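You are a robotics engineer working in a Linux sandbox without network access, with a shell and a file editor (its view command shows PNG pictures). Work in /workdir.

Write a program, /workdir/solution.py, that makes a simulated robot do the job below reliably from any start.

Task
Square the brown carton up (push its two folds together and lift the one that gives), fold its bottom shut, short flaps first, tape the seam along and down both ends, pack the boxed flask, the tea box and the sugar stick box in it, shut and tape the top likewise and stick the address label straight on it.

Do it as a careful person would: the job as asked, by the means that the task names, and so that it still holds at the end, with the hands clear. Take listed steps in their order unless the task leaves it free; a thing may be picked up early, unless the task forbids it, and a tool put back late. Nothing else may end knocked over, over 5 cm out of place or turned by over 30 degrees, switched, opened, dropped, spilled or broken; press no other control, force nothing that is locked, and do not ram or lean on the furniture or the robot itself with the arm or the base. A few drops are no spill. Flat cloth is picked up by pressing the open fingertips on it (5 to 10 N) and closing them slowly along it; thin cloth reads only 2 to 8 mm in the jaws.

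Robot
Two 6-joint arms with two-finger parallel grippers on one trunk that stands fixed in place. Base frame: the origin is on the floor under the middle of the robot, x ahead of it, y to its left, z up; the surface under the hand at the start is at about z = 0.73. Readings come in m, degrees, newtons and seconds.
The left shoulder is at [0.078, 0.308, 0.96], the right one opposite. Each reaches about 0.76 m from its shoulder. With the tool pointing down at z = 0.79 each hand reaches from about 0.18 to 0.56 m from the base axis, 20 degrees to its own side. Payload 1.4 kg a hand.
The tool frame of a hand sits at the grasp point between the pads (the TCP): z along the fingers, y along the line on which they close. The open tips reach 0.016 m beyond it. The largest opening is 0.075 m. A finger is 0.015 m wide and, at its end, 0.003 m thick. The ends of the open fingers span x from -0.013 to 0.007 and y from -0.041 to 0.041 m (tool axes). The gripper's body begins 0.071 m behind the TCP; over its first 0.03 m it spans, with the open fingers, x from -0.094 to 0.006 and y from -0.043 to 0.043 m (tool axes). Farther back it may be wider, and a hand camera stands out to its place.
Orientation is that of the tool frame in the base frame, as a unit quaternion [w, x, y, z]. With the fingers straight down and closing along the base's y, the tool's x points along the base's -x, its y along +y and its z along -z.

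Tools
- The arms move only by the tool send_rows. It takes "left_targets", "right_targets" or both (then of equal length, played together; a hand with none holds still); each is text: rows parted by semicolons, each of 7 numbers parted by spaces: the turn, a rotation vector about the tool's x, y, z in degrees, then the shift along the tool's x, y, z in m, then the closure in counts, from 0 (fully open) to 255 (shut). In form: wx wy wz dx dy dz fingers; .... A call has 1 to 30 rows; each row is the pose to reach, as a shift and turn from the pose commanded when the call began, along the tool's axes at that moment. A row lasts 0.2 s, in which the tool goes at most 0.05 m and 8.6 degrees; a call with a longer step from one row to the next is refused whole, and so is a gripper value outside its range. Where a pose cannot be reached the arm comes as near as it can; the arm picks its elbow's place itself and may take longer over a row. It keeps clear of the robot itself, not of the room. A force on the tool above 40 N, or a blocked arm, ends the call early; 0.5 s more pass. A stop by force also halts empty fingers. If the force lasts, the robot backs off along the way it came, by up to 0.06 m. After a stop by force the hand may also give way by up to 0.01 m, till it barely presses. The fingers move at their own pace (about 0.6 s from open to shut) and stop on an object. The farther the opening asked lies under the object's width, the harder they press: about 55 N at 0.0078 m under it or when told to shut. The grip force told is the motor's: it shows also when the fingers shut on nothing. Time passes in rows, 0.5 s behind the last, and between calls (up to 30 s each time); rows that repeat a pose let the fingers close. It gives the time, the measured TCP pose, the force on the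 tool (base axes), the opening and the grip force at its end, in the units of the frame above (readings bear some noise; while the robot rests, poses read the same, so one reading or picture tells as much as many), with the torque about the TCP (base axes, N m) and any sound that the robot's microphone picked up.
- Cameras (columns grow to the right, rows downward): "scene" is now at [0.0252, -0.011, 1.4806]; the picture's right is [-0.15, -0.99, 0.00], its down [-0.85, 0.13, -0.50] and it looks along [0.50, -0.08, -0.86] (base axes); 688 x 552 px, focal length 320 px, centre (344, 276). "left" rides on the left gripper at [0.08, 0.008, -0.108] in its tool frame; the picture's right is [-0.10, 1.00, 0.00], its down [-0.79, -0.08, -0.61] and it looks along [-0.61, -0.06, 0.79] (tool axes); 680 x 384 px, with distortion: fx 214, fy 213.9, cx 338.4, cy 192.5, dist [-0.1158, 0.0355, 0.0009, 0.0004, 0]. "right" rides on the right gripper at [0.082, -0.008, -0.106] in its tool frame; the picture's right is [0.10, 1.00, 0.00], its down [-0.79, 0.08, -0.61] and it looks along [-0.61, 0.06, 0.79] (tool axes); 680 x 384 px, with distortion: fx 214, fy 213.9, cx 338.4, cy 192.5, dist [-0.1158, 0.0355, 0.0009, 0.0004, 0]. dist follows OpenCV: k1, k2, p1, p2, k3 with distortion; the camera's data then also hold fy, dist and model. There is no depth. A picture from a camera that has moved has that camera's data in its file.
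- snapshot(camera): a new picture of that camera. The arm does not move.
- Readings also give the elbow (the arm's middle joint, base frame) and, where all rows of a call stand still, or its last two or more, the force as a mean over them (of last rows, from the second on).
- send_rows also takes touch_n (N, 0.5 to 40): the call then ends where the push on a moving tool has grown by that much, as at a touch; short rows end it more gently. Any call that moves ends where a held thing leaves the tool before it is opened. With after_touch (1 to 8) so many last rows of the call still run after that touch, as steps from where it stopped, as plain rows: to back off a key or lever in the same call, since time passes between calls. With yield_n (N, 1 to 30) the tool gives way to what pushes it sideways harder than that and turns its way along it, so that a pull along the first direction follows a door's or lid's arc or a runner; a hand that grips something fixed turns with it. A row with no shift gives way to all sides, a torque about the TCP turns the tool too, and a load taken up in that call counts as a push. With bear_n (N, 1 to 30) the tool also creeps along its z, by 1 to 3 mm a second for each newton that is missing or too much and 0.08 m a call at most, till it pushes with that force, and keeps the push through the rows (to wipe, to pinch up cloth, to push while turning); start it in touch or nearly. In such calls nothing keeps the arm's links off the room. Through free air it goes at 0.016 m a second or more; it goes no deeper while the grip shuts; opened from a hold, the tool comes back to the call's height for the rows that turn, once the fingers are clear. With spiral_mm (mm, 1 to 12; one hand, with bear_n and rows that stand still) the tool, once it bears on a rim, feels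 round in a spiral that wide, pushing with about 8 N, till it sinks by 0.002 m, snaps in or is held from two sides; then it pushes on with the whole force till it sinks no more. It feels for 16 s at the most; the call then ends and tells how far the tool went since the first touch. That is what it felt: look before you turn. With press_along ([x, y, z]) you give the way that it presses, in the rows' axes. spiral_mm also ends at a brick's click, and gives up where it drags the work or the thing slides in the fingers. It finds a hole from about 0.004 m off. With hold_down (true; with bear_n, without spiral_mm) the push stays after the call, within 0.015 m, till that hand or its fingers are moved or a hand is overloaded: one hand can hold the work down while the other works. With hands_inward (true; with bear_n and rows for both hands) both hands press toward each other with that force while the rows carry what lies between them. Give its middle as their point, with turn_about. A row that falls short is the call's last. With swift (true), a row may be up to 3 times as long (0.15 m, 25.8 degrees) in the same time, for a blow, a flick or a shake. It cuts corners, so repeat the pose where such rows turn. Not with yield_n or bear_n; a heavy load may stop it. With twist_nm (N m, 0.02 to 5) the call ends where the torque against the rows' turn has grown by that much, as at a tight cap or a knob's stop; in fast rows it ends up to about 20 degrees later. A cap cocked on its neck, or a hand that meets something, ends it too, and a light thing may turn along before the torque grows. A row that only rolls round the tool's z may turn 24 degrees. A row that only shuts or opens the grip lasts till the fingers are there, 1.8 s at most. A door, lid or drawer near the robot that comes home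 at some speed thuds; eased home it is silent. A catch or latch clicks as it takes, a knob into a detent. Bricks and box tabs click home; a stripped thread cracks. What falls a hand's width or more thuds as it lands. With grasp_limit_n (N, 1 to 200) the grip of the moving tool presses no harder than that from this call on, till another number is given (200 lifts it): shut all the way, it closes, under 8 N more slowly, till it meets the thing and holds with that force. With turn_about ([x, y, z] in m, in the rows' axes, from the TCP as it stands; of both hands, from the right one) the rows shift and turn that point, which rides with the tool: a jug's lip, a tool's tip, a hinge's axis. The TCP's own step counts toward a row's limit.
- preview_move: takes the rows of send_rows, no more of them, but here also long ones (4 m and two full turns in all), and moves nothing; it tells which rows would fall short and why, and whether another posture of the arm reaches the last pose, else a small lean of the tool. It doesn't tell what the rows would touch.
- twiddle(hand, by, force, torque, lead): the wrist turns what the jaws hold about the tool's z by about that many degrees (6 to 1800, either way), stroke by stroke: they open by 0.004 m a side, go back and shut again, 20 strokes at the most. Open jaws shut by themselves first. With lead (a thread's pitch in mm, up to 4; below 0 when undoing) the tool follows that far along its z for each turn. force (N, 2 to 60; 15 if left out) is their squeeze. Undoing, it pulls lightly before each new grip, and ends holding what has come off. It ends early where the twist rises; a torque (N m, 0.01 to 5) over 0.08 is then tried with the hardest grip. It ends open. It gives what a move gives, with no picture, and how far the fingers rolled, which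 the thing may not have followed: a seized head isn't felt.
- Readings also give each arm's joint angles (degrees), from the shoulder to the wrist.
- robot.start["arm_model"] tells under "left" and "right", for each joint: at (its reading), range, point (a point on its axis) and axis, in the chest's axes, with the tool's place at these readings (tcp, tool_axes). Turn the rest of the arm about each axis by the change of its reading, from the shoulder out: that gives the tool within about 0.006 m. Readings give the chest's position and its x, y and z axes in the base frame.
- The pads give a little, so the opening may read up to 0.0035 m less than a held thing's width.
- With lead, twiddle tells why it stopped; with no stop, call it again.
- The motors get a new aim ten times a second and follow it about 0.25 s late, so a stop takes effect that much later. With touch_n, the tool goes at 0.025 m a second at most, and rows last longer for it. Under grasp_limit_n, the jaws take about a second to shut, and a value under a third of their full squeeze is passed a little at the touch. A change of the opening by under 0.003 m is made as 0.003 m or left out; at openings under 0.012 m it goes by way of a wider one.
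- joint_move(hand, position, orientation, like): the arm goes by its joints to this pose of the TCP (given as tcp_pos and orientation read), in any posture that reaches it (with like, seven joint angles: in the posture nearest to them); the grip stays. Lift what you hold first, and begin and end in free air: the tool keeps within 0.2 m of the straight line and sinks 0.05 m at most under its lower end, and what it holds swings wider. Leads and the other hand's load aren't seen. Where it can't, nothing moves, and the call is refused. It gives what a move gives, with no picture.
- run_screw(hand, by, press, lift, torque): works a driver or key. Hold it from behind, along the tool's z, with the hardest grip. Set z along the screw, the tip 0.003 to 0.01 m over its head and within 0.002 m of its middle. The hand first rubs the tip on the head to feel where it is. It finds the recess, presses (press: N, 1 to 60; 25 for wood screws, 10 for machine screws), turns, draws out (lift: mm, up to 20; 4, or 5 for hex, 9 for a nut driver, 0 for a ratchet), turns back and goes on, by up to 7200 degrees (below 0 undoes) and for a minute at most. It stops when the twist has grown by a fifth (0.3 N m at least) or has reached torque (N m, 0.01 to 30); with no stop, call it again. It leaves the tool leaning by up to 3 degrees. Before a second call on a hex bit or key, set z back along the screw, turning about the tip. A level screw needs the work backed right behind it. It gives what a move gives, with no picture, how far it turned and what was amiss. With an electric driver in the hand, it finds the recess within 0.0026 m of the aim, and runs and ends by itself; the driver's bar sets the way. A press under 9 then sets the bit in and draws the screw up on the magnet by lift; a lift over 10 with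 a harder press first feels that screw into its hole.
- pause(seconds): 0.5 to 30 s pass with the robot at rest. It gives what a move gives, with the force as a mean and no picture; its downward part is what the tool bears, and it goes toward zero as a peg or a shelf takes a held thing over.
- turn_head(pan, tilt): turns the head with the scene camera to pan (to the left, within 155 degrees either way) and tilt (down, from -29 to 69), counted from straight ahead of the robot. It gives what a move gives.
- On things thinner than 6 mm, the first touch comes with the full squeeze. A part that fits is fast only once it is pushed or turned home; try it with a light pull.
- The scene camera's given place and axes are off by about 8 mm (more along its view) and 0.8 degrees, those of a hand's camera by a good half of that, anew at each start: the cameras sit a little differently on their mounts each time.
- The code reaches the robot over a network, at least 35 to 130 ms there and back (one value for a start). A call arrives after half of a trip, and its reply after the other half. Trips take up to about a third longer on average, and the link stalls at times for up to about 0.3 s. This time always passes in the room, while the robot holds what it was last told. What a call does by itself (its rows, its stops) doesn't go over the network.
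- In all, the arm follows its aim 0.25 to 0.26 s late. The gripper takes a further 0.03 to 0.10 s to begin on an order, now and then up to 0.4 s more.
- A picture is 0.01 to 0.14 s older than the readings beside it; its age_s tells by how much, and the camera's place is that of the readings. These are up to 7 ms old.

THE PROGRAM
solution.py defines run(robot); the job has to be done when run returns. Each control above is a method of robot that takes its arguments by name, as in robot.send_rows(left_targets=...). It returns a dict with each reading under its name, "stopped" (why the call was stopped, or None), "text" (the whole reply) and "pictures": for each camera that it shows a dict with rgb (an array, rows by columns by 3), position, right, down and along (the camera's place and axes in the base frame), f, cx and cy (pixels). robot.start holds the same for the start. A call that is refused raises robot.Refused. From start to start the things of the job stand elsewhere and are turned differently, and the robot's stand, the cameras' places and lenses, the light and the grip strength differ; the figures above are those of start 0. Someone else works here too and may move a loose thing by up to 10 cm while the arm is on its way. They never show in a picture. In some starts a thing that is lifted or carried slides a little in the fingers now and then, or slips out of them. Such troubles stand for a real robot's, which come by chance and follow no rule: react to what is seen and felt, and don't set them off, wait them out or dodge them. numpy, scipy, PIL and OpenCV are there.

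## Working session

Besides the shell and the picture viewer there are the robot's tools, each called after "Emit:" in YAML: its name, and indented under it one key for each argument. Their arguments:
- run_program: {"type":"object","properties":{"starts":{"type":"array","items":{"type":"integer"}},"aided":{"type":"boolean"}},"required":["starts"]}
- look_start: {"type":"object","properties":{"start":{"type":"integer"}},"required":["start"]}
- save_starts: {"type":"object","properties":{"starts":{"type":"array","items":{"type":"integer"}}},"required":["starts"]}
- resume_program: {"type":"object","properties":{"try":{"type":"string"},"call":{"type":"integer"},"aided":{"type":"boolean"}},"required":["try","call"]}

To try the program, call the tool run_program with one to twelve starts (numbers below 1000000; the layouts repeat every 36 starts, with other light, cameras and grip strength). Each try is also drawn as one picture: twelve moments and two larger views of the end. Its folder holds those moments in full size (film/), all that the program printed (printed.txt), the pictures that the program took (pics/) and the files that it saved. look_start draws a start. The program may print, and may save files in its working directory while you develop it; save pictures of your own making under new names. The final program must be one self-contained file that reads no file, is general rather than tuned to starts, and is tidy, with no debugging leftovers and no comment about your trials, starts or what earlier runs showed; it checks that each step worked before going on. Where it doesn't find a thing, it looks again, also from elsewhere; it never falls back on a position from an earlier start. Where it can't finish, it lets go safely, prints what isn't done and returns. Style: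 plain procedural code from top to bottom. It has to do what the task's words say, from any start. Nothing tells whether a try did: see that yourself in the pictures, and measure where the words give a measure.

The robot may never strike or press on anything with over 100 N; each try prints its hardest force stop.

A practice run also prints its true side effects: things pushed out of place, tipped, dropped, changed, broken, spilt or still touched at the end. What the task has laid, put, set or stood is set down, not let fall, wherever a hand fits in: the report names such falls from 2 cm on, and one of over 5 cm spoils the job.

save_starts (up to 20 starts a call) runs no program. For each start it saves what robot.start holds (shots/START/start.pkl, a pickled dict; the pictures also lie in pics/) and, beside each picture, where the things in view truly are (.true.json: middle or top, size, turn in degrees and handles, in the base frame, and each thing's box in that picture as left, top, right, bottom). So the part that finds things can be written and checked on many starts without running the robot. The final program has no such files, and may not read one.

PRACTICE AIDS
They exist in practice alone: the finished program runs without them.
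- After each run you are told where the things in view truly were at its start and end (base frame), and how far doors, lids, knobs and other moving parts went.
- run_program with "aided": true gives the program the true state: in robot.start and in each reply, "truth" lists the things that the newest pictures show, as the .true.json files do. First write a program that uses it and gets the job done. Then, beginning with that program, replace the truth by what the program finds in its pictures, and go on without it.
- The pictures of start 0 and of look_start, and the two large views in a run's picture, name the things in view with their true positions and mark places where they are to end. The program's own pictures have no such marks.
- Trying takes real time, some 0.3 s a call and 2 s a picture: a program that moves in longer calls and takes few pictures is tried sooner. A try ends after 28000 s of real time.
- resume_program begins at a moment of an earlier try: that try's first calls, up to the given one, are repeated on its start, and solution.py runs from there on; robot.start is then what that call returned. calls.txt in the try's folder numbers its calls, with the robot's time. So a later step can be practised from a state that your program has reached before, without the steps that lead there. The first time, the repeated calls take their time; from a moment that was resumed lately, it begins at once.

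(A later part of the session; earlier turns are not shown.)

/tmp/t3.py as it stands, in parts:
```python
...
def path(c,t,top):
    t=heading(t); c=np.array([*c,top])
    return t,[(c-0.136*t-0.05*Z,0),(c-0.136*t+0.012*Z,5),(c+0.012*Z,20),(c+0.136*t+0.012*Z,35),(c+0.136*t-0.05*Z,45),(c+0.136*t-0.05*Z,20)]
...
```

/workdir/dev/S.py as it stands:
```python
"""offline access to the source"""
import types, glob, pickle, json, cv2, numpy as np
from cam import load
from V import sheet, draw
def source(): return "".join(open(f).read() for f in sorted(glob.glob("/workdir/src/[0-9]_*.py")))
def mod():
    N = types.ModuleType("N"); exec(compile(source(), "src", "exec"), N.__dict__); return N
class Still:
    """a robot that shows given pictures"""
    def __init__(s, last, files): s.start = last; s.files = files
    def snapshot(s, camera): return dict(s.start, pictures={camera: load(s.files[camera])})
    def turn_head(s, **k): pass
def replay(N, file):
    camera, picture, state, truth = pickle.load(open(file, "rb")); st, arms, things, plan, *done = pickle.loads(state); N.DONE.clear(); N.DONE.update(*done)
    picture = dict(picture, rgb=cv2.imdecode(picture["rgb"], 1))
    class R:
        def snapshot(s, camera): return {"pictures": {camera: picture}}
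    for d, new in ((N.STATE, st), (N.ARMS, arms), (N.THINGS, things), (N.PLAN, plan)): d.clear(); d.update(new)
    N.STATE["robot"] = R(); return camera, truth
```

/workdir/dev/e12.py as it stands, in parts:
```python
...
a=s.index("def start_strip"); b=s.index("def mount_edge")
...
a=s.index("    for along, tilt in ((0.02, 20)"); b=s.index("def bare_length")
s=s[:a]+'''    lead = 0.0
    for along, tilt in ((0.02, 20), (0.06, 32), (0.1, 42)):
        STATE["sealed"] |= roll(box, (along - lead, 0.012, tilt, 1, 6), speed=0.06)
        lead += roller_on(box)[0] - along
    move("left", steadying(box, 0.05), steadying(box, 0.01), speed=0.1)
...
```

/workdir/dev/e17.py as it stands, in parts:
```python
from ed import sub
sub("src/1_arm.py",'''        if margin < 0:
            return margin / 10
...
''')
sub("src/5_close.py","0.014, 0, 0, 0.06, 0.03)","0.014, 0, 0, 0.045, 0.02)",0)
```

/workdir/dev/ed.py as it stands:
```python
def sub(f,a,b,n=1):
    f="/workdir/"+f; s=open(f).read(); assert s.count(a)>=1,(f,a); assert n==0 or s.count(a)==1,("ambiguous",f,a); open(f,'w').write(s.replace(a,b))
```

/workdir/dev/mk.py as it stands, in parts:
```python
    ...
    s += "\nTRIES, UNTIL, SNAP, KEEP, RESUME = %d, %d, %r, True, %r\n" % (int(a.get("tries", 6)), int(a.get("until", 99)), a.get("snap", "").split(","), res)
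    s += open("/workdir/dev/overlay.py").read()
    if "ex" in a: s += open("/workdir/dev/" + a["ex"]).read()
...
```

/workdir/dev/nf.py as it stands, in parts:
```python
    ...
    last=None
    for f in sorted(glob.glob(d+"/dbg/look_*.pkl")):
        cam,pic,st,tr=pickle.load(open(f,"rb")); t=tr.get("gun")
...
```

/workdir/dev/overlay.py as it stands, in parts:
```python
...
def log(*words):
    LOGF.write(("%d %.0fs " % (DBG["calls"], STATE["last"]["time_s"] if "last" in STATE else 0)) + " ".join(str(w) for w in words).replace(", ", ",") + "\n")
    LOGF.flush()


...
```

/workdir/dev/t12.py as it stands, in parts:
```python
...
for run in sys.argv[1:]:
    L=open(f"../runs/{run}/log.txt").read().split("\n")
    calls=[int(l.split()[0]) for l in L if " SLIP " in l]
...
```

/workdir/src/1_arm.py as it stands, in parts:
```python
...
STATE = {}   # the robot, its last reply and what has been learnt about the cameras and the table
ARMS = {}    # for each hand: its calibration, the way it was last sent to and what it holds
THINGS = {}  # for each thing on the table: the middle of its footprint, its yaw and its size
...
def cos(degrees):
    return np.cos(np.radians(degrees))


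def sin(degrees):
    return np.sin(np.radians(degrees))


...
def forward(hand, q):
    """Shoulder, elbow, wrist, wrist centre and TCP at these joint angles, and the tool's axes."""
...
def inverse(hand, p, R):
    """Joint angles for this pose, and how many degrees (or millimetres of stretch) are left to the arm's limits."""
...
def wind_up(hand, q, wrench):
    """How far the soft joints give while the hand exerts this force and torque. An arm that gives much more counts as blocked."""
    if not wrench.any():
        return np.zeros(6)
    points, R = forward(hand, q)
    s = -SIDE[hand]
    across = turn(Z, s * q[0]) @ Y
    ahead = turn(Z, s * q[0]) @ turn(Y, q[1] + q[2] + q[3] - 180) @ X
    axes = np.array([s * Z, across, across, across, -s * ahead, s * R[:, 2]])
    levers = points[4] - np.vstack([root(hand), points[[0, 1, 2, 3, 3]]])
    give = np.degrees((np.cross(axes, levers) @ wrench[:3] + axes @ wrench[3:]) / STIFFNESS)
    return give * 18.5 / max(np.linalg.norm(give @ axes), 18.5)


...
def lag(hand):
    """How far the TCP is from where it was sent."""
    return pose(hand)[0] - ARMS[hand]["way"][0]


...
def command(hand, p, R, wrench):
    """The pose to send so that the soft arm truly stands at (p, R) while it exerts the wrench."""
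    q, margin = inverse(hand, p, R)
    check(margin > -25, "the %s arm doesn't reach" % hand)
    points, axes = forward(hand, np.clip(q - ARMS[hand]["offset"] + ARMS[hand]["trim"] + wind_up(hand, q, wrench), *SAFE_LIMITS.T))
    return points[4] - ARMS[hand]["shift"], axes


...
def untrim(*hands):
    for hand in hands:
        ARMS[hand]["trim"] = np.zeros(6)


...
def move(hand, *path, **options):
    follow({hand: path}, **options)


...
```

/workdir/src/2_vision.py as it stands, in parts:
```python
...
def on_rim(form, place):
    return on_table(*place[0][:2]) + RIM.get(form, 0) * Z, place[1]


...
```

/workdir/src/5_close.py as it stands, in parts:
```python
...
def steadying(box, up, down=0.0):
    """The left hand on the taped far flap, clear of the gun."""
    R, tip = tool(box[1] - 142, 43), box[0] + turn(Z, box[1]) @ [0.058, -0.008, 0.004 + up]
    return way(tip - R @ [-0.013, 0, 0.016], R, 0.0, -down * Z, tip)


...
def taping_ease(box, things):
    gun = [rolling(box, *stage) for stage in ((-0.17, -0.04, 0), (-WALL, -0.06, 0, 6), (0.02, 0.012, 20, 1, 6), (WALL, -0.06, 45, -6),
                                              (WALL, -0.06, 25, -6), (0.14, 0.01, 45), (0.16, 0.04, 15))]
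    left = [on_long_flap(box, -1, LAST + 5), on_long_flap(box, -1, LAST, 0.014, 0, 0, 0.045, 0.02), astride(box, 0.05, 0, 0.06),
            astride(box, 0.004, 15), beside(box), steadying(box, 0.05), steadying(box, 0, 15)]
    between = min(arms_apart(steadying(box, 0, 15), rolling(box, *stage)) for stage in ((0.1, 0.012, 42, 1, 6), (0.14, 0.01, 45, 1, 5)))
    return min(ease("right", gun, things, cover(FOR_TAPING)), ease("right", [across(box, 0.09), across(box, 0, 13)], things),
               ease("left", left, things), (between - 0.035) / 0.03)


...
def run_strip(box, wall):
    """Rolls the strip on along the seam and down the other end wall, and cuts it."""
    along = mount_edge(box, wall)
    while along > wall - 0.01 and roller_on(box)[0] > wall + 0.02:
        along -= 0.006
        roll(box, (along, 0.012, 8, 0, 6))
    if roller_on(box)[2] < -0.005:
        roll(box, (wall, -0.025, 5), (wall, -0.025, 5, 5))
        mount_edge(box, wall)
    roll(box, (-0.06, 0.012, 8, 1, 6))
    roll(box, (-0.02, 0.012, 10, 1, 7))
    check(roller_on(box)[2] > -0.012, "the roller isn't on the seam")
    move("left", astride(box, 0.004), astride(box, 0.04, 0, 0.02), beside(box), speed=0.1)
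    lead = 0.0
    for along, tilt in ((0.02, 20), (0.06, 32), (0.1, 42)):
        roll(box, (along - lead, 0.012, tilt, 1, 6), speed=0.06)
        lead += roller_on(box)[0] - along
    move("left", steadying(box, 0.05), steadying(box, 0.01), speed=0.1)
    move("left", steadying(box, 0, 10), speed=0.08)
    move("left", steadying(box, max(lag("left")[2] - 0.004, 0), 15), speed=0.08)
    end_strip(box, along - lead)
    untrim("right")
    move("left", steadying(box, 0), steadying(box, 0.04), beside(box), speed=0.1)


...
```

```bash
cd /workdir/dev; cat > /tmp/w.py <<'E'
import sys,re; sys.path.insert(0,'/workdir/dev')
from S import *
N=mod(); import glob,os
for run in sorted(glob.glob("/workdir/runs/110_start*")):
    L=open(run+"/log.txt").read().split("\n"); seen=0
    for i,l in enumerate(L):
        if "run_strip:1786" not in l: continue
        call=int(l.split()[0]); prev=[x for x in L[:i] if "run_strip:1785" in x][-1]
        f=[g for g in sorted(glob.glob(run+"/dbg/look_*.pkl")) if int(g[-7:-4])<call][-1]; replay(N,f)
        box=N.on_rim(N.STATE["form"],N.THINGS["carton"])
        e=np.array(eval(re.search(r" e(\[[^]]*\])",prev)[1]))/1000; up=max(e[2]-.004,0); w=N.steadying(box,up,15); N.untrim("left")
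        q=N.inverse("left",*w[:2])[0]; g=N.wind_up("left",q,w[3]); p,R=N.command("left",w[0],w[1],w[3])
        w0=N.steadying(box,0,10); pm=w0[0]+e
        pts,ax=N.forward("left",N.inverse("left",pm,w[1])[0]-N.ARMS["left"]["offset"])
        qc=q-N.ARMS["left"]["offset"]+g
        print(run[-7:],call,"STOP" if "STOP" in l else "ok  ",N.STATE["form"][:3],"yaw %.0f"%box[1],"dist %.0f"%(1000*np.linalg.norm(p+N.ARMS["left"]["shift"]-pts[4])),"qc",qc.round(),"g",g.round(1),"aim",(p*1000).round())
        seen+=1
        if seen>3: break
E
python3 /tmp/w.py
```

```text
start12 244 ok   bot yaw 61 dist 108 qc [ 34.  51.  64.  46.  60. -35.] g [0.  5.3 3.5 9.1 4.9 0. ] aim [454. -34. 845.]
start12 442 STOP upr yaw 63 dist 114 qc [ 32.  61.  66.  35.  61. -35.] g [0.  5.4 3.4 9.1 4.8 0. ] aim [473. -28. 760.]
start12 504 STOP upr yaw 63 dist 114 qc [ 32.  61.  65.  35.  61. -35.] g [0.  5.4 3.4 9.  4.8 0. ] aim [473. -28. 759.]
start12 564 STOP upr yaw 63 dist 113 qc [ 32.  61.  65.  35.  61. -35.] g [ 0.   5.4  3.4  9.   4.8 -0. ] aim [474. -28. 759.]
start21 369 ok   bot yaw 60 dist 107 qc [ 32.  48.  69.  44.  62. -37.] g [ 0.   5.2  3.5  8.9  5.4 -0. ] aim [458. -16. 849.]
start23 208 ok   bot yaw 60 dist 110 qc [ 34.  51.  65.  46.  60. -37.] g [0.  5.3 3.5 9.  5.1 0. ] aim [452. -35. 845.]
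start23 405 ok   upr yaw 54 dist 115 qc [ 33.  64.  60.  41.  58. -44.] g [ 0.   5.7  3.5  8.3  6.2 -0. ] aim [466. -37. 759.]
start24 201 ok   bot yaw 61 dist 108 qc [ 35.  48.  70.  43.  64. -33.] g [0.  5.2 3.5 9.1 4.9 0. ] aim [441. -35. 846.]
start26 205 ok   bot yaw 61 dist 109 qc [ 35.  48.  69.  42.  64. -36.] g [0.  5.2 3.5 9.2 4.9 0. ] aim [452. -37. 849.]
start26 305 ok   bot yaw 63 dist 109 qc [ 36.  45.  73.  38.  65. -33.] g [ 0.   5.   3.5  9.5  4.4 -0. ] aim [442. -41. 851.]
start26 529 STOP upr yaw 58 dist 113 qc [ 32.  66.  56.  40.  61. -42.] g [0.  5.7 3.5 8.4 5.8 0. ] aim [491. -33. 758.]
start26 590 ok   upr yaw 58 dist 117 qc [ 32.  67.  54.  41.  61. -42.] g [ 0.   5.7  3.5  8.4  5.7 -0. ] aim [495. -37. 758.]
start27 230 ok   bot yaw 62 dist 110 qc [ 35.  48.  69.  39.  64. -36.] g [ 0.   5.2  3.5  9.2  4.7 -0. ] aim [457. -41. 851.]
start27 430 ok   upr yaw 56 dist 118 qc [ 33.  66.  55.  40.  60. -45.] g [ 0.   5.7  3.5  8.3  6.  -0. ] aim [491. -44. 760.]
start28 218 ok   bot yaw 63 dist 108 qc [ 35.  46.  72.  40.  61. -33.] g [0.  5.1 3.5 9.3 4.6 0. ] aim [442. -35. 851.]
start28 429 ok   upr yaw 57 dist 115 qc [ 35.  62.  63.  36.  59. -38.] g [ 0.   5.5  3.4  8.8  5.2 -0. ] aim [457. -60. 763.]
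start29 223 ok   bot yaw 61 dist 109 qc [ 36.  48.  69.  43.  65. -34.] g [ 0.   5.2  3.5  9.2  4.8 -0. ] aim [442. -34. 844.]
start29 421 STOP upr yaw 62 dist 115 qc [ 35.  60.  66.  34.  65. -35.] g [ 0.   5.4  3.4  9.1  4.8 -0. ] aim [464. -39. 758.]
start29 491 STOP upr yaw 63 dist 116 qc [ 34.  68.  52.  40.  65. -34.] g [0.  5.5 3.4 9.  4.7 0. ] aim [491. -45. 754.]
start29 552 STOP upr yaw 63 dist 117 qc [ 34.  68.  52.  40.  65. -34.] g [ 0.   5.5  3.4  9.   4.7 -0. ] aim [491. -46. 754.]
start31 188 STOP bot yaw 62 dist 108 qc [ 35.  52.  63.  48.  64. -37.] g [ 0.   5.3  3.5  9.1  4.8 -0. ] aim [451. -32. 840.]
start31 244 ok   bot yaw 61 dist 107 qc [ 35.  52.  62.  49.  64. -38.] g [ 0.   5.3  3.5  9.1  4.9 -0. ] aim [451. -32. 840.]
start31 440 STOP upr yaw 62 dist 111 qc [ 35.  57.  72.  33.  64. -37.] g [0.  5.3 3.4 9.2 4.7 0. ] aim [446. -31. 758.]
start31 499 STOP upr yaw 62 dist 114 qc [ 35.  58.  71.  34.  64. -37.] g [0.  5.3 3.4 9.2 4.7 0. ] aim [447. -32. 758.]
start32 219 STOP bot yaw 67 dist 105 qc [ 32.  46.  74.  45.  64. -33.] g [ 0.   5.   3.5  9.4  4.5 -0. ] aim [436.   3. 841.]
start32 277 STOP bot yaw 67 dist 104 qc [ 32.  45.  74.  45.  64. -33.] g [0.  5.  3.5 9.4 4.4 0. ] aim [434.   2. 841.]
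start32 340 STOP bot yaw 67 dist 105 qc [ 32.  45.  75.  45.  64. -33.] g [ 0.   5.   3.5  9.4  4.4 -0. ] aim [434.   2. 841.]
start32 400 STOP bot yaw 67 dist 104 qc [ 32.  45.  75.  45.  64. -33.] g [ 0.   5.   3.5  9.4  4.4 -0. ] aim [434.   2. 841.]
start33 240 STOP bot yaw 62 dist 107 qc [ 35.  47.  71.  44.  63. -32.] g [ 0.   5.2  3.5  9.2  4.9 -0. ] aim [435. -25. 843.]
start33 301 STOP bot yaw 61 dist 107 qc [ 34.  48.  69.  46.  63. -33.] g [ 0.   5.2  3.5  9.1  5.1 -0. ] aim [438. -25. 844.]
start33 370 STOP bot yaw 61 dist 110 qc [ 35.  57.  55.  51.  63. -32.] g [0.  5.4 3.5 9.  4.9 0. ] aim [458. -46. 838.]
start33 423 ok   bot yaw 61 dist 109 qc [ 35.  56.  56.  51.  63. -32.] g [0.  5.4 3.5 9.  4.9 0. ] aim [456. -45. 840.]
```

```bash
cd /workdir; cat > /tmp/e.py <<'E'
import sys; sys.path.insert(0,'/workdir/dev')
from ed import sub
sub("src/5_close.py","""    move("left", steadying(box, max(lag("left")[2] - 0.004, 0), 15), speed=0.08)
""","")
sub("src/5_close.py","steadying(box, 0, 15)","steadying(box, 0, 10)",0)
sub("src/1_arm.py","give * 18.5 / max(np.linalg.norm(give @ axes), 18.5)","give * 17 / max(np.linalg.norm(give @ axes), 17)")
E
python3 /tmp/e.py; python3 dev/lg.py 110_start24 | grep -v "=====" | cut -c1-200 | head -20;  python3 dev/lg.py 110_start24 168 262 | cut -c1-190
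```

```text
## 110_start24
180  SLIP [1,0,-4] -0.5 err[5,2,0] tilt 89.8 err[3,-1,1] tilt 90.3 true 90
229  BARE 30
231  BARE 0
232 TROUBLE shut_and_tape:1872 the tape has a gap
238  BARE 30
240  BARE 0
253 TROUBLE command:214 the right arm doesn't reach
254 start_strip:1734T |L e[4,2,-2] r1 o43.9 |R e[-2,3,-10] r1 o21.8 | STOP the right arm doesn't reach
271 TROUBLE command:214 the right arm doesn't reach
272 start_strip:1734T |L e[6,2,-2] r1 D17.0 o43.9 |R e[-1,3,-10] r1 o21.8 | STOP the right arm doesn't reach
289 TROUBLE command:214 the right arm doesn't reach
290 start_strip:1734T |L e[6,2,-2] r1 D17.0 o43.9 |R e[1,2,-9] r1 o21.8 | STOP the right arm doesn't reach
307 TROUBLE command:214 the right arm doesn't reach
308 start_strip:1734T |L e[6,2,-2] r1 D17.1 o43.9 |R e[-1,1,-10] r1 o21.8 | STOP the right arm doesn't reach
325  BARE 30
327  BARE 0
340 TROUBLE command:214 the right arm doesn't reach
341 start_strip:1734T |L e[-3,1,-2] r1 o43.9 |R e[1,2,-10] r1 o21.8 | STOP the right arm doesn't reach
358 TROUBLE command:214 the right arm doesn't reach
## 110_start24
168 hold_shut:1651 |L e[1,1,-3] r1 D17.3 o43.7 |R e[6,7,10] r3 o0.0 | in=[450,-135,911,-30,0] fb=90
169 hold_shut:1654 |L e[1,1,-3] r1 D17.4 o43.7 |R e[-1,1,-3] r1 o0.0 | ft=-1
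171  carton hold_shut:1657 bottom up 0.87 [451,-137] 61 sh-3 C=[406,-210,866,-30,90]
173  find [gun 0.78 [422,-503] 66 err [-1,4] 1]
178  find
178  find [flask 0.00 ]
178  find [tea 0.00 ]
179 start_strip:1734T |L e[2,0,-3] r1 D17.4 o43.7 |R e[1,-1,-3] r1 o21.8 | gun=[638,-248,1020,147,90]
180  SLIP [1,0,-4] -0.5 err[5,2,0] tilt 89.8 err[3,-1,1] tilt 90.3 true 90
181 start_strip:1736 |L e[2,0,-3] r1 D17.4 o43.7 |R e[1,-1,-6] r1 o21.8 | gun=[627,-239,996,163,90]
182 start_strip:1739 |L e[3,0,-3] r1 D17.7 o43.7 |R e[-10,6,0] r4 o21.8 ro[-112,-2,-58] | C=[390,-200,866,-29,90] gun=[599,-224,1002,163,89]
183 start_strip:1741 |L e[3,0,-3] r1 D17.8 o43.7 |R e[-6,5,5] r2 o21.8 ro[-98,4,-19] | C=[379,-193,867,-28,90] gun=[581,-208,1044,6,90] rip
184 mount_edge:1758 |L e[3,0,-3] r1 D17.7 o43.7 |R e[-11,11,11] r4 o21.8 ro[-89,6,6] | gun=[566,-200,1072,-6,91] rip
185 mount_edge:1763 |L e[3,0,-3] r1 D17.7 o43.7 |R e[-8,5,-5] r3 o21.8 ro[-69,-7,7] | gun=[537,-191,1076,-32,90]
186 run_strip:1772 |L e[3,0,-3] r1 D17.7 o43.7 |R e[-7,4,-5] r3 o21.8 ro[-77,-2,8] | gun=[546,-192,1076,-35,89]
187 run_strip:1772 |L e[3,0,-3] r1 D17.7 o43.7 |R e[-7,5,-5] r3 o21.8 ro[-82,-1,7] | gun=[551,-193,1076,-35,89]
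188 run_strip:1772 |L e[3,0,-3] r1 D17.7 o43.7 |R e[-8,6,-5] r3 o21.8 ro[-86,-1,7]
189 run_strip:1772 |L e[3,0,-3] r1 D17.7 o43.7 |R e[-1,0,-21] r4 o21.8 ro[-103,-7,-8] | gun=[568,-205,1060,-54,87]
190 run_strip:1774 |L e[3,0,-3] r1 D17.7 o43.7 |R e[-7,7,5] r1 o21.8 ro[-98,8,-20] | gun=[575,-199,1047,-32,90] rip
191 mount_edge:1758 |L e[3,0,-3] r1 D17.7 o43.7 |R e[-8,6,3] r2 o21.8 ro[-97,4,-1] | gun=[571,-203,1065,-21,91] rip
192 mount_edge:1763 |L e[3,0,-3] r1 D17.7 o43.7 |R e[3,-6,-13] r3 o21.8 ro[-96,-12,-1] | gun=[553,-205,1070,-43,88]
193 run_strip:1776 |L e[3,0,-3] r1 D17.7 o43.7 |R e[14,-12,-10] r5 o21.8 ro[-91,-5,3] | gun=[545,-194,1074,-40,88]
194 run_strip:1777 |L e[3,0,-3] r1 D17.7 o43.7 |R e[-3,0,-4] r2 o21.8 ro[-13,4,8] | gun=[487,-152,1078,-34,89] rip
195 run_strip:1779 |L e[1,-2,-1] r0 o0.0 |R e[-3,0,-4] r2 o21.8
196 run_strip:1782 |R e[-6,1,-3] r2 o21.8 ro[33,2,8] | gun=[424,-120,1081,-30,90] rip
197 run_strip:1782 |R e[-3,1,-2] r2 o21.8 ro[56,4,8] | gun=[377,-93,1078,-29,90] rip
198 run_strip:1782 |R e[-3,-1,-1] r1 o21.8 ro[98,1,9] | gun=[316,-63,1070,-29,90] rip,rip
199 run_strip:1784 |L e[5,-3,7] r2 o0.0 |R e[-4,-1,-1] r1 o21.8
200 run_strip:1785 |L e[5,-5,12] r2 o0.0 |R e[-4,-1,-1] r1 o21.8
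201 run_strip:1786 |L e[4,-1,4] r1 D19.6 o0.0 |R e[-4,-1,-1] r1 o21.8
202 end_strip:1797 |L e[4,-1,3] r1 D19.5 o0.0 |R e[-3,-1,1] r2 o21.8 ro[110,2,9] | gun=[299,-54,1067,-28,90]
203 end_strip:1797 |L e[4,-1,3] r1 D19.5 o0.0 |R e[-2,0,1] r1 o21.8 ro[118,2,9] | gun=[291,-49,1066,-28,90] rip
204 end_strip:1797 |L e[4,-1,3] r1 D19.5 o0.0 |R e[-2,0,0] r1 o21.8 ro[128,1,9] | gun=[281,-45,1066,-28,90]
205 end_strip:1797 |L e[4,-1,3] r1 D19.5 o0.0 |R e[-2,-1,0] r1 o21.8 ro[138,0,9] | gun=[273,-41,1066,-28,90]
206 end_strip:1797 |L e[4,-1,3] r1 D19.5 o0.0 |R e[-3,0,0] r1 o21.8 ro[148,0,9] | gun=[264,-36,1066,-28,90] rip
207 end_strip:1797 |L e[4,-1,3] r1 D19.5 o0.0 |R e[-6,1,-4] r3 o21.8 ro[168,0,1] | gun=[250,-29,1060,-28,90]
208 end_strip:1797 |L e[4,-1,3] r1 D19.5 o0.0 |R e[-9,0,-23] r5 o21.8 ro[182,-11,-19] | gun=[238,-25,1038,-31,86]
209 end_strip:1798 |L e[3,-1,3] r1 D19.5 o0.0 |R e[1,-9,-5] r2 o21.8 ro[126,-7,-41] | C=[423,-228,866,-20,90] gun=[275,-41,1010,-31,88] snap
210 end_strip:1802 |L e[3,-1,3] r1 D19.5 o0.0 |R e[0,-10,-10] r3 o21.8 ro[125,-6,-40]
211 end_strip:1802 |L e[3,-1,3] r1 D19.5 o0.0 |R e[1,-11,-12] r3 o21.8 ro[124,-3,-36] | gun=[278,-36,1015,-32,87]
212 end_strip:1802 |L e[3,-1,3] r1 D19.5 o0.0 |R e[1,-11,-16] r4 o21.8 ro[124,-4,-33]
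213 end_strip:1802 |L e[3,-1,3] r1 D19.5 o0.0 |R e[1,-10,-17] r4 o21.8 ro[125,-4,-29] | gun=[279,-35,1021,-33,86]
214 end_strip:1802 |L e[3,-1,3] r1 D19.5 o0.0 |R e[2,-9,-12] r3 o21.8 ro[125,0,-18] | gun=[279,-34,1033,-32,87]
215 end_strip:1806 |L e[3,-1,3] r1 D19.5 o0.0 |R e[3,-9,-10] r3 o21.8 ro[122,0,-63] | C=[429,-222,866,-20,90] gun=[281,-34,988,-32,87]
216 end_strip:1807 |L e[3,-1,3] r1 D19.5 o0.0 |R e[4,-4,5] r3 o21.8 ro[119,14,-50] | C=[439,-228,866,-19,90] gun=[326,-53,1016,-29,90]
217 end_strip:1808 |L e[3,-1,3] r1 D19.5 o0.0 |R e[0,-1,-3] r1 o21.8 ro[158,5,-32] | gun=[298,-48,1035,-30,90]
218 end_strip:1809 |L e[3,-1,3] r1 D19.5 o0.0 |R e[-3,-1,0] r1 o21.8 ro[160,2,40] | gun=[314,-63,1108,-29,90]
219 run_strip:1789 |L e[2,0,1] r0 o0.0 |R e[-3,-1,0] r0 o21.8
221  find
221  find [flask 0.83 [499,358] -8 err [0,4] 1]
221  find [tea 0.76 [442,225] -2 err [0,3] 0]
222 put_down:1052 |R e[0,0,1] r0 o21.8 | in=[467,-148,911,-19,0] gun=[423,-502,773,65,1]
228  carton missing_tape:1829 bottom up 0.90 [473,-150] 71 sh-0 err [6,-2] 0
229  BARE 30
231  BARE 0
232 TROUBLE shut_and_tape:1872 the tape has a gap
234  carton recognise_carton:893 bottom up 0.90 [473,-150] 71 sh-0 err [6,-2] 0 bottom up:0.85 bottom up:0.90
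234 ===== 3 shut and tape the bottom real 509s
235  carton prepare:2181 bottom up 0.90 [473,-150] 71 sh-0 err [6,-2] 0
236  plan lift=[500,-150]60(0.8) 0.4s
237  carton missing_tape:1829 bottom up 0.90 [473,-150] 71 sh-0 err [6,-2] 0
238  BARE 30
240  BARE 0
243  carton slide_to:1219 bottom up 0.90 [473,-150] 71 sh-0 err [6,-2] 0
245 hold_sealed:1850 |L e[4,3,-2] r1 o43.9
246  carton hold_sealed:1851 bottom up 0.88 [472,-149] 70 sh-0 err [5,-1] -1
248  find [gun 0.77 [422,-498] 65 err [-1,4] 0]
253  find [sugar 0.00 ]
253  find [flask 0.00 ]
253  find [tea 0.00 ]
253 TROUBLE command:214 the right arm doesn't reach
254 start_strip:1734T |L e[4,2,-2] r1 o43.9 |R e[-2,3,-10] r1 o21.8 | STOP the right arm doesn't reach
256 start_strip:1748 |L e[5,2,-2] r1 o43.9 |R e[-2,3,-10] r1 o21.8
258  find [sugar 0.00 ]
258  find [flask 0.00 ]
258  find [tea 0.00 ]
```

```bash
cd /workdir; cat > dev/ts.py <<'E'
"""taping statistics: python ts.py RUN"""
import sys,glob,re,numpy as np
for d in sorted(sum([glob.glob("/workdir/runs/%s_start*"%r) for r in sys.argv[1:]],[])):
    cur=None;C=None;out=[]
    for l in open(d+"/log.txt"):
        ro=re.search(r"ro(\[[^]]*\])",l); c=re.search(r" (C|in)=(\[[^]]*\])",l); f=(l.split()+["","",""])[2].split(":")[0]
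        if c:
            v=np.array(eval(c[2]),float); y=np.radians(v[3])
            C=(v[:2]+(c[1]=="C")*0.0868e3*np.array([-np.sin(y),np.cos(y)])*(1 if v[2]>850 else -1),v[3])
        if " SLIP " in l: cur={"C0":C,"s":[],"e":[],"call":l.split()[0]}; out.append(cur)
        if cur is None: continue
        if ro and f=="start_strip": cur["s"].append(eval(ro[1])[0])
        if ro and f=="run_strip" and "C1" not in cur and eval(ro[1])[0]>0: cur["C1"]=C
        if ro and f=="end_strip": cur["e"].append(eval(ro[1])); cur["C2"]=C
        if "snap" in l.split("|")[-1] and ro: cur.setdefault("snap",[]).append((f[:3],*eval(ro[1])[::2]))
        if " BARE " in l: cur.setdefault("bare",[]).append(int(l.split()[-1]))
    def dl(a,b):
        if a is None or b is None: return "-"
        y=np.radians(a[1]%180-180); u=np.array([-np.cos(y),-np.sin(y)]); dd=b[0]-a[0]
        return "(%.0f %.0f %.0f)"%(dd@u,dd@[u[1],-u[0]],b[1]-a[1])
    for o in out:
        if not o["e"] and "-a" not in sys.argv: continue
        top=[e[0] for e in o["e"] if e[2]>-8]; low=[e for e in o["e"] if e[2]<-8]
        print(d.split("/")[-1],o["call"],"yaw %.0f"%((o["C0"][1]+90)%180),"wall",o["s"],dl(o["C0"],o.get("C1")),"edge",top[-1:] and max([e[0] for e in o["e"][:len(top)+1] if e[2]>-8] or [0]),"last",[e[0] for e in low[1:2]],dl(o.get("C1"),o.get("C2")),o.get("snap"),o.get("bare",[])[:2])
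E
python3 dev/ts.py 109 110; cat src/4_erect.py
```

```text
109_start1 190 yaw 61 wall [-134, -133] (0 0 0) edge 118 last [120] (-13 -3 3) [('end', 117, -54)] [0, 0]
109_start1 450 yaw 64 wall [-137, -136] (0 0 0) edge 108 last [120] (0 0 0) [('end', 126, -60)] [0, 0]
109_start12 211 yaw 60 wall [-137, -138] (0 0 0) edge 108 last [118] (-7 -4 3) [('end', 116, -51)] [0, 2]
109_start14 283 yaw 59 wall [-132, -133] (0 0 0) edge 106 last [118] (-8 -0 1) [('mou', -49, 1), ('end', 124, -56)] [0, 0]
109_start15 327 yaw 60 wall [-137, -138] (0 0 0) edge 130 last [123] (-15 -0 3) [('mou', -66, 6), ('end', 115, -51)] [0, 2]
109_start16 168 yaw 60 wall [-131, -131] (0 0 0) edge 127 last [123] (-17 -2 3) [('end', 118, -53)] [0, 0]
109_start16 371 yaw 56 wall [-136, -137] (0 0 0) edge 108 last [123] (0 0 0) [('end', 124, -63), ('end', 127, -52)] [0, 2]
109_start17 185 yaw 60 wall [-133, -133] (0 0 0) edge 124 last [122] (-17 -5 3) [('mou', -60, 6), ('end', 116, -51)] [0, 0]
109_start17 377 yaw 57 wall [-137, -137] (0 0 0) edge 109 last [124] (0 0 0) [('end', 124, -65), ('end', 129, -54)] [0, 0]
109_start18 190 yaw 60 wall [-137, -139] (0 0 0) edge 107 last [121] (-12 -3 1) [('end', 117, -52)] [0, 0]
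109_start20 201 yaw 60 wall [-133, -132] (4 -1 0) edge 107 last [121] (-9 0 1) [('mou', -62, 3), ('end', 120, -52)] [0, 0]
109_start20 427 yaw 57 wall [-140, -141] (0 0 0) edge 118 last [117] (0 0 0) [('end', 118, -64), ('end', 121, -51)] [0, 2]
109_start3 212 yaw 58 wall [-131, -131] (0 0 0) edge 110 last [121] (-14 -2 2) [('run', -59, 1), ('end', 118, -56)] [0, 0]
109_start3 408 yaw 56 wall [-139, -140] (0 0 0) edge 0 last [118] (0 0 0) [('end', 119, -65), ('end', 124, -58)] [0, 0]
109_start6 194 yaw 60 wall [-138, -138] (0 0 0) edge 106 last [117] (-12 -5 3) [('end', 111, -56)] [0, 0]
109_start6 413 yaw 56 wall [-141, -142] (0 0 0) edge 0 last [114] (0 0 0) [('end', 114, -64), ('end', 121, -58)] [0, 4]
110_start12 219 yaw 59 wall [-137, -138] (0 0 0) edge 109 last [116] (-12 -4 3) [('end', 113, -52)] [0, 2]
110_start21 343 yaw 61 wall [-135, -134] (0 0 0) edge 107 last [121] (-11 -0 2) [('mou', -46, 1), ('end', 116, -56)] [0, 0]
110_start23 181 yaw 59 wall [-128, -126] (11 3 2) edge 134 last [122] (-31 -8 6) [('mou', -42, 6), ('end', 114, -52)] [0, 0]
110_start23 380 yaw 54 wall [-138, -139] (0 0 0) edge 107 last [122] (0 0 0) [('mou', -58, 3), ('end', 122, -64), ('end', 127, -53)] [0, 0]
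110_start24 180 yaw 60 wall [-112, -98] (35 1 2) edge 168 last [126] (-56 -4 9) [('end', 126, -41)] [30, 0]
110_start26 182 yaw 60 wall [-105, -77] (57 5 4) edge 177 last [] (0 0 0) [('run', -88, -21), ('end', 162, 42)] [26, 0]
110_start26 281 yaw 64 wall [-131, -131] (0 0 0) edge 125 last [122] (-19 -2 2) [('end', 117, -52)] [0, 0]
110_start26 563 yaw 58 wall [-133, -134] (0 0 0) edge 128 last [127] (0 0 0) [('mou', -55, 3), ('end', 128, -65), ('end', 131, -53)] [0, 0]
110_start27 205 yaw 60 wall [-135, -136] (-0 -4 0) edge 108 last [124] (-17 -1 2) [('run', -68, 3), ('end', 116, -56)] [0, 0]
110_start27 402 yaw 56 wall [-140, -141] (0 0 0) edge 115 last [119] (0 0 0) [('end', 119, -65), ('end', 126, -57)] [0, 0]
110_start28 196 yaw 61 wall [-137, -135] (-0 -4 0) edge 107 last [116] (-16 -2 3) [('mou', -72, 2), ('end', 113, -56)] [0, 0]
110_start28 403 yaw 56 wall [-141, -142] (0 0 0) edge 107 last [119] (0 0 0) [('end', 119, -61), ('end', 126, -58)] [0, 2]
110_start29 201 yaw 60 wall [-132, -131] (2 2 0) edge 108 last [123] (-12 -0 2) [('end', 119, -54)] [0, 0]
110_start31 223 yaw 61 wall [-128, -127] (3 -1 0) edge 142 last [123] (-28 -2 5) [('end', 114, -49)] [0, 0]
110_start33 405 yaw 60 wall [-127, -127] (1 -0 0) edge 107 last [120] (-17 -0 3) [('mou', -82, 3), ('end', 116, -55)] [0, 0]
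# ---------------------------------------------------------------- squaring and turning the carton

# The flat carton gives only to a push right at the level of its creases. Each hand gets an edge of a fingertip to that
# level by standing its other finger on the table.
SPAN = 0.41
LEFT_EDGE = np.array([0, -0.003, 0.016])
RIGHT_EDGE = np.array([0, 0.0128, 0.016])
FOR_TURNING = {"left": (0.16, 0.008, -50), "right": (-0.08, 0.013, 0)}


def at_left_fold(flat, out=0.0, rise=0.0, push=0.0, down=0.0):
    centre, yaw = flat[:2]
    v, R = heading(yaw + 90), tool(yaw - 68, 50, -90)
    edge = centre + (SPAN / 2 + out) * v + (0.0037 + rise) * Z
    return way(edge - R @ LEFT_EDGE, R, 0, -push * v - down * Z, edge)


def at_right_fold(flat, span, tilt, push=0.0, down=0.0, rise=0.0):
    """The finger's edge `span` from the left fold, on a line tilted up from the table, pushing toward that fold."""
    centre, yaw = flat[:2]
    v, R = heading(yaw + 90), tool(yaw + 68, 67, 90)
    edge = centre + (SPAN / 2 - span * cos(tilt)) * v + (0.01 + span * sin(tilt) + rise) * Z
    return way(edge - R @ RIGHT_EDGE, R, 0.019, push * (cos(tilt) * v - sin(tilt) * Z) - down * Z, edge)


def opened_to(flat, angle):
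    """The side of the right hand's shut fingers leads the lifted fold to where the walls stand at this angle."""
    centre, yaw = flat[:2]
    v, lean = heading(yaw + 90), np.interp(angle, (60, 105, 125), (5, 33, 40))
    across, up = 0.237 + 0.167 * cos(angle), 0.167 * sin(angle)
    slope = np.interp(angle, (90, 120), (np.degrees(np.arctan2(up, across)), 85))
    R = turn(Z, yaw) @ turn(X, -lean) @ turn(Y, -np.interp(lean, (20, 40), (8, 22))) @ tool(0, 90)
    point = centre + (SPAN / 2 - across) * v + (0.008 + up) * Z
    return way(point - R @ [0, 0.007, 0.006], R, 0, 3 * (cos(slope) * v - sin(slope) * Z), point)


def tube_of(flat):
    return flat[0] + 0.1 * heading(flat[1] + 90), flat[1]


def turning_ease(places, things):
    return min(ease(hand, [dragging(place, spot, rise) for place in places for rise in (0, 0.06)], things) for hand, spot in FOR_TURNING.items())


def squaring_ease(flat, things):
    flat = (flat[0] + 0.018 * heading(flat[1] + 90), flat[1])
    return min(ease("left", [at_left_fold(flat, 0, 0, 6, 5), at_left_fold(flat, 0.07, 0.06), at_left_fold(flat, 0.14, 0.18)], things),
               ease("right", [at_right_fold(flat, SPAN + 0.035, 0), at_right_fold(flat, SPAN, 20, 18), opened_to(flat, 105), opened_to(flat, 145)], things))


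def pop_open(flat):
    """Pushes the two folds together and lifts the right one till the walls part.
    Returns where the carton then lies, and how far out the left hand stands."""
    yaw, v = flat[1], heading(flat[1] + 90)
    flat, clear_of = (flat[0] + 0.018 * v, yaw), SPAN + 0.035
    travel("left", at_left_fold(flat, 0, 0.06))
    travel("right", at_right_fold(flat, clear_of, 0, rise=0.06))
    confirm_carton()
    follow({"left": [at_left_fold(flat, 0, 0.015)], "right": [at_right_fold(flat, clear_of, 0, rise=0.015)]}, speed=0.1, grasp_limit_n=200)
    trim(*HANDS)
    follow({"left": [at_left_fold(flat), at_left_fold(flat, down=5)],
            "right": [at_right_fold(flat, clear_of, 0), at_right_fold(flat, clear_of, 0, down=2.5)]}, speed=0.04)
    rise = lag("right")[2]
    move("right", at_right_fold(flat, SPAN, 0, 1, 0.5, rise), at_right_fold(flat, SPAN, 0, 8, 1, rise), speed=0.04)
    fold = point_of("right", RIGHT_EDGE) + SPAN * v
    out = (point_of("left", LEFT_EDGE) - fold) @ v
    check(-0.015 < out < 0.025, "the fingers aren't at the folds")
    flat = (flat[0] + ((fold - flat[0]) @ v - SPAN / 2) * v, yaw)
    follow({"left": [at_left_fold(flat, out, 0, 3, 5)] * 4, "right": [at_right_fold(flat, SPAN, tilt, 9, -0.5) for tilt in (2, 8, 14, 20)]}, speed=0.1)
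    for push in range(11, 28, 2):
        follow({"left": [at_left_fold(flat, out, 0, 0.4 * push, 4)] * 6, "right": [at_right_fold(flat, SPAN, 20, push, -0.5)] * 6}, speed=0.08)
        if np.linalg.norm(point_of("right", RIGHT_EDGE) - fold) < SPAN - 0.02:
            return flat, out
    follow({"left": [at_left_fold(flat, out, 0, 2, 4)] * 3, "right": [at_right_fold(flat, SPAN, tilt, 7) for tilt in (20, 10, 0)]}, speed=0.1)
    raise Trouble("the folds don't give")


def over_fold(flat, out, first):
    """Leads the lifted fold on from the angle `first` to well past square, so that it springs back to about square."""
    angles = np.linspace(first, 102, 6)
    follow({"left": [at_left_fold(flat, out, 0, 2, 3)] * 6, "right": [opened_to(flat, angle) for angle in angles]}, speed=0.06)
    move("left", at_left_fold(flat, out + 0.003), at_left_fold(flat, 0.07, 0.06), at_left_fold(flat, 0.14, 0.18))
    THINGS.pop("flat", None)
    note_carton("lying", (flat[0] + 0.085 * heading(flat[1] + 90), flat[1]))
    move("right", *[opened_to(flat, angle) for angle in (*range(115, 146, 10), 145, *range(140, 80, -10))], speed=0.06)
    p, R = pose("right")
    move("right", way(p - 0.05 * heading(flat[1] + 90) + 0.05 * Z, R), speed=0.08)
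    rest(*HANDS)
    recognise_carton()


def square_carton():
    if STATE["form"] == "lying":
        (centre, yaw), angle = find_carton(), max(80 + STATE["shear"], 5)
        flat = (centre - 0.0815 * heading(yaw + 90), yaw)
        travel("left", at_left_fold(flat, 0.008, 0.04))
        travel("right", opened_to((flat[0] - 0.03 * heading(yaw + 90) + 0.03 * Z, yaw), angle))
        move("left", at_left_fold(flat, 0.008), at_left_fold(flat, 0.008, down=3), speed=0.05)
        move("right", opened_to((flat[0] - 0.03 * heading(yaw + 90), yaw), angle), speed=0.06)
        over_fold(flat, 0.003, angle)
        return
    prepare("flat")
    for _ in range(4):
        flat, goal = THINGS["flat"], PLAN["square"]
        turning = abs(flat[1] - goal[1]) > 4 and turning_ease((flat, goal), obstacles("flat")) > 0
        goal = goal if turning else (goal[0], flat[1])
        if turning or apart(flat, goal) > 0.014:
            drag(flat, goal, FOR_TURNING if turning else {"right": (0, 0.012, 0)}, 5)
            THINGS["flat"] = (*goal, flat[2])
            rest(*HANDS)
            survey("flat")
    over_fold(*pop_open(THINGS["flat"]), 60)


def foot_of(form, start, goal, part):
    """A lying carton's far lower edge, when that has slid this part of the way to where the carton is to stand."""
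    depth, _, high = LYING[form]
    return blend((on_table(*start[0][:2]) + depth / 2 * heading(start[1]), start[1]), (goal[0] - (high / 2 - 0.002) * heading(goal[1]), goal[1]), part)


def trail(form, start, goal):
    """Footprints of the lower part of the carton while it is stood up."""
    stages = [(*foot_of(form, start, goal, part), behind, ahead) for part, behind, ahead in ((0.15, 0.11, 0.05), (0.45, 0.08, 0.07), (0.8, 0.05, 0.1))]
    return [(foot + (ahead - behind) / 2 * heading(yaw), yaw, (ahead + behind, LYING[form][1], 0.075)) for foot, yaw, behind, ahead in stages]


def standing_up(form, start, goal, swing, k, pitch, flap, part, rise=0.0, back=0.0, width=0.0):
    """The right hand on the upper near flap of a lying carton, which is tipped by `k` about its far lower edge while that
    edge slides `part` of the way. The hand is pitched by `pitch` and swung by `swing`, the flap raised by `flap`."""
    (depth, _, high), (foot, yaw) = LYING[form], foot_of(form, start, goal, part)
    hinge = (depth - FLAP) * (sin(k) * Z - cos(k) * X) + (high - 0.004) * (cos(k) * Z + sin(k) * X)
    p = foot + rise * Z + turn(Z, yaw) @ (hinge + 0.07 * (sin(flap) * Z - cos(flap) * X) + back * (sin(pitch) * Z - cos(pitch) * X))
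    return way(p, turn(Z, yaw) @ turn(Y, pitch) @ tool(swing, 0, -90), width, 0.5 * Z * (k > 0))


def standing_ease(form, start, goal, things, first=0):
    """How well the right hand can stand the carton up, and its best swing for that."""
    stages = ((0, 34, 0, 0, 0, 0.045, 0.05), (0, 34, 0, 0), (42, 42, 42, 0.4), (64, 64, 64, 1, 0.008), (78, 66, 66, 1), (90, 54, 88, 1, 0.02, 0.035, WIDE))[first:]
    return max((ease("right", [standing_up(form, start, goal, swing, *stage) for stage in stages], things) - abs(swing - 20) / 300, swing)
               for swing in (0, 10, 20, 35))


def stand_up(goal):
    """Pinches the upper near flap and stands the carton on its far end. `goal` has the yaw of the way it tips."""
    form, start = STATE["form"], find_carton()
    swing = standing_ease(form, start, goal, obstacles("carton"))[1]

    def at(*stage):
        return standing_up(form, start, goal, swing, *stage)

    travel("right", at(0, 34, 0, 0, 0, 0.045, 0.05))
    confirm_carton()
    move("right", at(0, 34, 0, 0, 0, 0, 0.05), *[at(0, 34, 5, 0, 0, 0, 0.014)] * 3, at(22, 34, 27, 0, 0, 0, 0.014), speed=0.1, grasp_limit_n=15)
    move("right", at(22, 34, 30, 0))
    check(opening("right") > 0.0015, "the flap isn't in the jaws")
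    move("right", at(34, 34, 34, 0.1, 0.004), at(42, 42, 42, 0.4, 0.012), at(55, 55, 55, 0.8, 0.012), at(64, 64, 64, 1, 0.008), speed=0.12, spin=30)
    move("right", at(66, 66, 66, 1, -0.002), at(78, 66, 66, 1, -0.002), speed=0.06, spin=25)
    note_carton(*(("bottom up", goal) if form == "lying" else ("upright", (goal[0], goal[1] + 90))))
    move("right", *[at(78, 66, 72, 1, 0, 0, 0.02)] * 2, at(84, 64, 84, 1, 0, 0, 0.03), at(90, 62, 92, 1, 0, 0, 0.04),
         at(90, 62, 86, 1, 0, 0, WIDE), at(90, 54, 88, 1, 0.02, 0.035, WIDE), speed=0.06)
    rest("right")
    recognise_carton()


def stand_bottom_up():
    prepare()
    stand_up(PLAN["shut bottom up"])


HIGH_HOLD = ((0, 0.045, 0.035), (0, 0, 0.035, 3))
LOW_HOLD = ((0, 0.028, 0.005), (0, 0, 0, 5))
TIPPING = ((10, 0, 0.005, 5), (25, 0, 0.005, 5), (45, 0, 0.005, 5), (60, 0, 0.012, 5), (90, 0, 0.04, 5))


def pivot(start, goal, k):
    """The spot under the pinch at the near end of the bottom-up carton, and the way to its far end, toward which it is tipped by `k`."""
    first, last = on_table(*start[0][:2]) + 0.1 * heading(start[1] + 90), goal[0] + 0.04 * heading(goal[1])
    return first + (last - first) * min(k / 70, 1), np.interp(k, (25, 70), (start[1] - 90, goal[1]))


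def swept(start, goal):
    """Footprints of the lower part of the carton on its way."""
    stages = [(*pivot(start, goal, k), ahead) for k, ahead in ((15, 0.204), (30, 0.176), (50, 0.14), (70, 0.13))]
    return [(near + (ahead - 0.03) / 2 * heading(yaw), yaw, (ahead + 0.03, 0.177, 0.08)) for near, yaw, ahead in stages]


def tumbling(hand, start, goal, k, out=0.0, rise=0.0, push=0.0):
    """A hand's outer finger on a long wall at that pinch."""
    side, (near, yaw) = SIDE[hand], pivot(start, goal, k)
    outward = side * heading(yaw + 90)
    R = turn(Z, yaw) @ turn(Y, np.interp(k, (0, 90), (22, 84) if side > 0 else (44, 76)) - 90) @ turn(X, -side * 42) @ tool(0, 90)
    tip = near + (0.2235 * sin(k) + 0.128 * cos(k) + rise) * Z + (0.0885 + out) * outward
    return way(tip - R @ [-0.003, side * WIDE / 2, 0.016], R, WIDE, -push * outward + 0.4 * Z * (k > 0), tip)


def tumbling_ease(start, goal, stages, things):
    return min(ease(hand, [tumbling(hand, start, goal, *stage) for stage in stages], things) for hand in HANDS)


def lay_on_end():
    """Lifts the near end of the bottom-up carton between both hands till it hangs, and sets it down on its far end.
    Where the hands have no room for that, they first slide it by a higher hold."""
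    prepare()
    start, roomy, goal = find_carton(), PLAN["lift"], PLAN["on end"]

    def at(*stage, place=None):
        return lambda hand: tumbling(hand, place or start, goal, *stage)

    for hand in HANDS:
        travel(hand, at(*HIGH_HOLD[0])(hand))
    confirm_carton()
    if apart(start, roomy) > 0.01:
        both(at(0, 0.015, 0.035), at(*HIGH_HOLD[1]), at(*HIGH_HOLD[1], place=blend(start, roomy, 0.5)),
             *[at(0, out, 0.035, push, place=roomy) for out, push in ((0, 3), (0, 0), (0.04, 0))], speed=0.05)
        note_carton("bottom up", roomy, SHUT)
        start = find_carton()
    both(at(*LOW_HOLD[0]), at(0, 0.015), speed=0.12, grasp_limit_n=200)
    trim(*HANDS)
    both(at(*LOW_HOLD[1]), speed=0.06)
    both(*[at(*stage) for stage in TIPPING], speed=0.08, spin=30)
    both(at(90, 0, -0.008, 5), speed=0.06)
    untrim(*HANDS)
    both(at(90), at(90, 0.02), at(90, 0.05, 0.03), speed=0.1)
    note_carton("on end", goal)
    rest(*HANDS)
    recognise_carton()


def stand_upright():
    prepare()
    stand_up((PLAN["pack"][0], PLAN["pack"][1] - 90))
```

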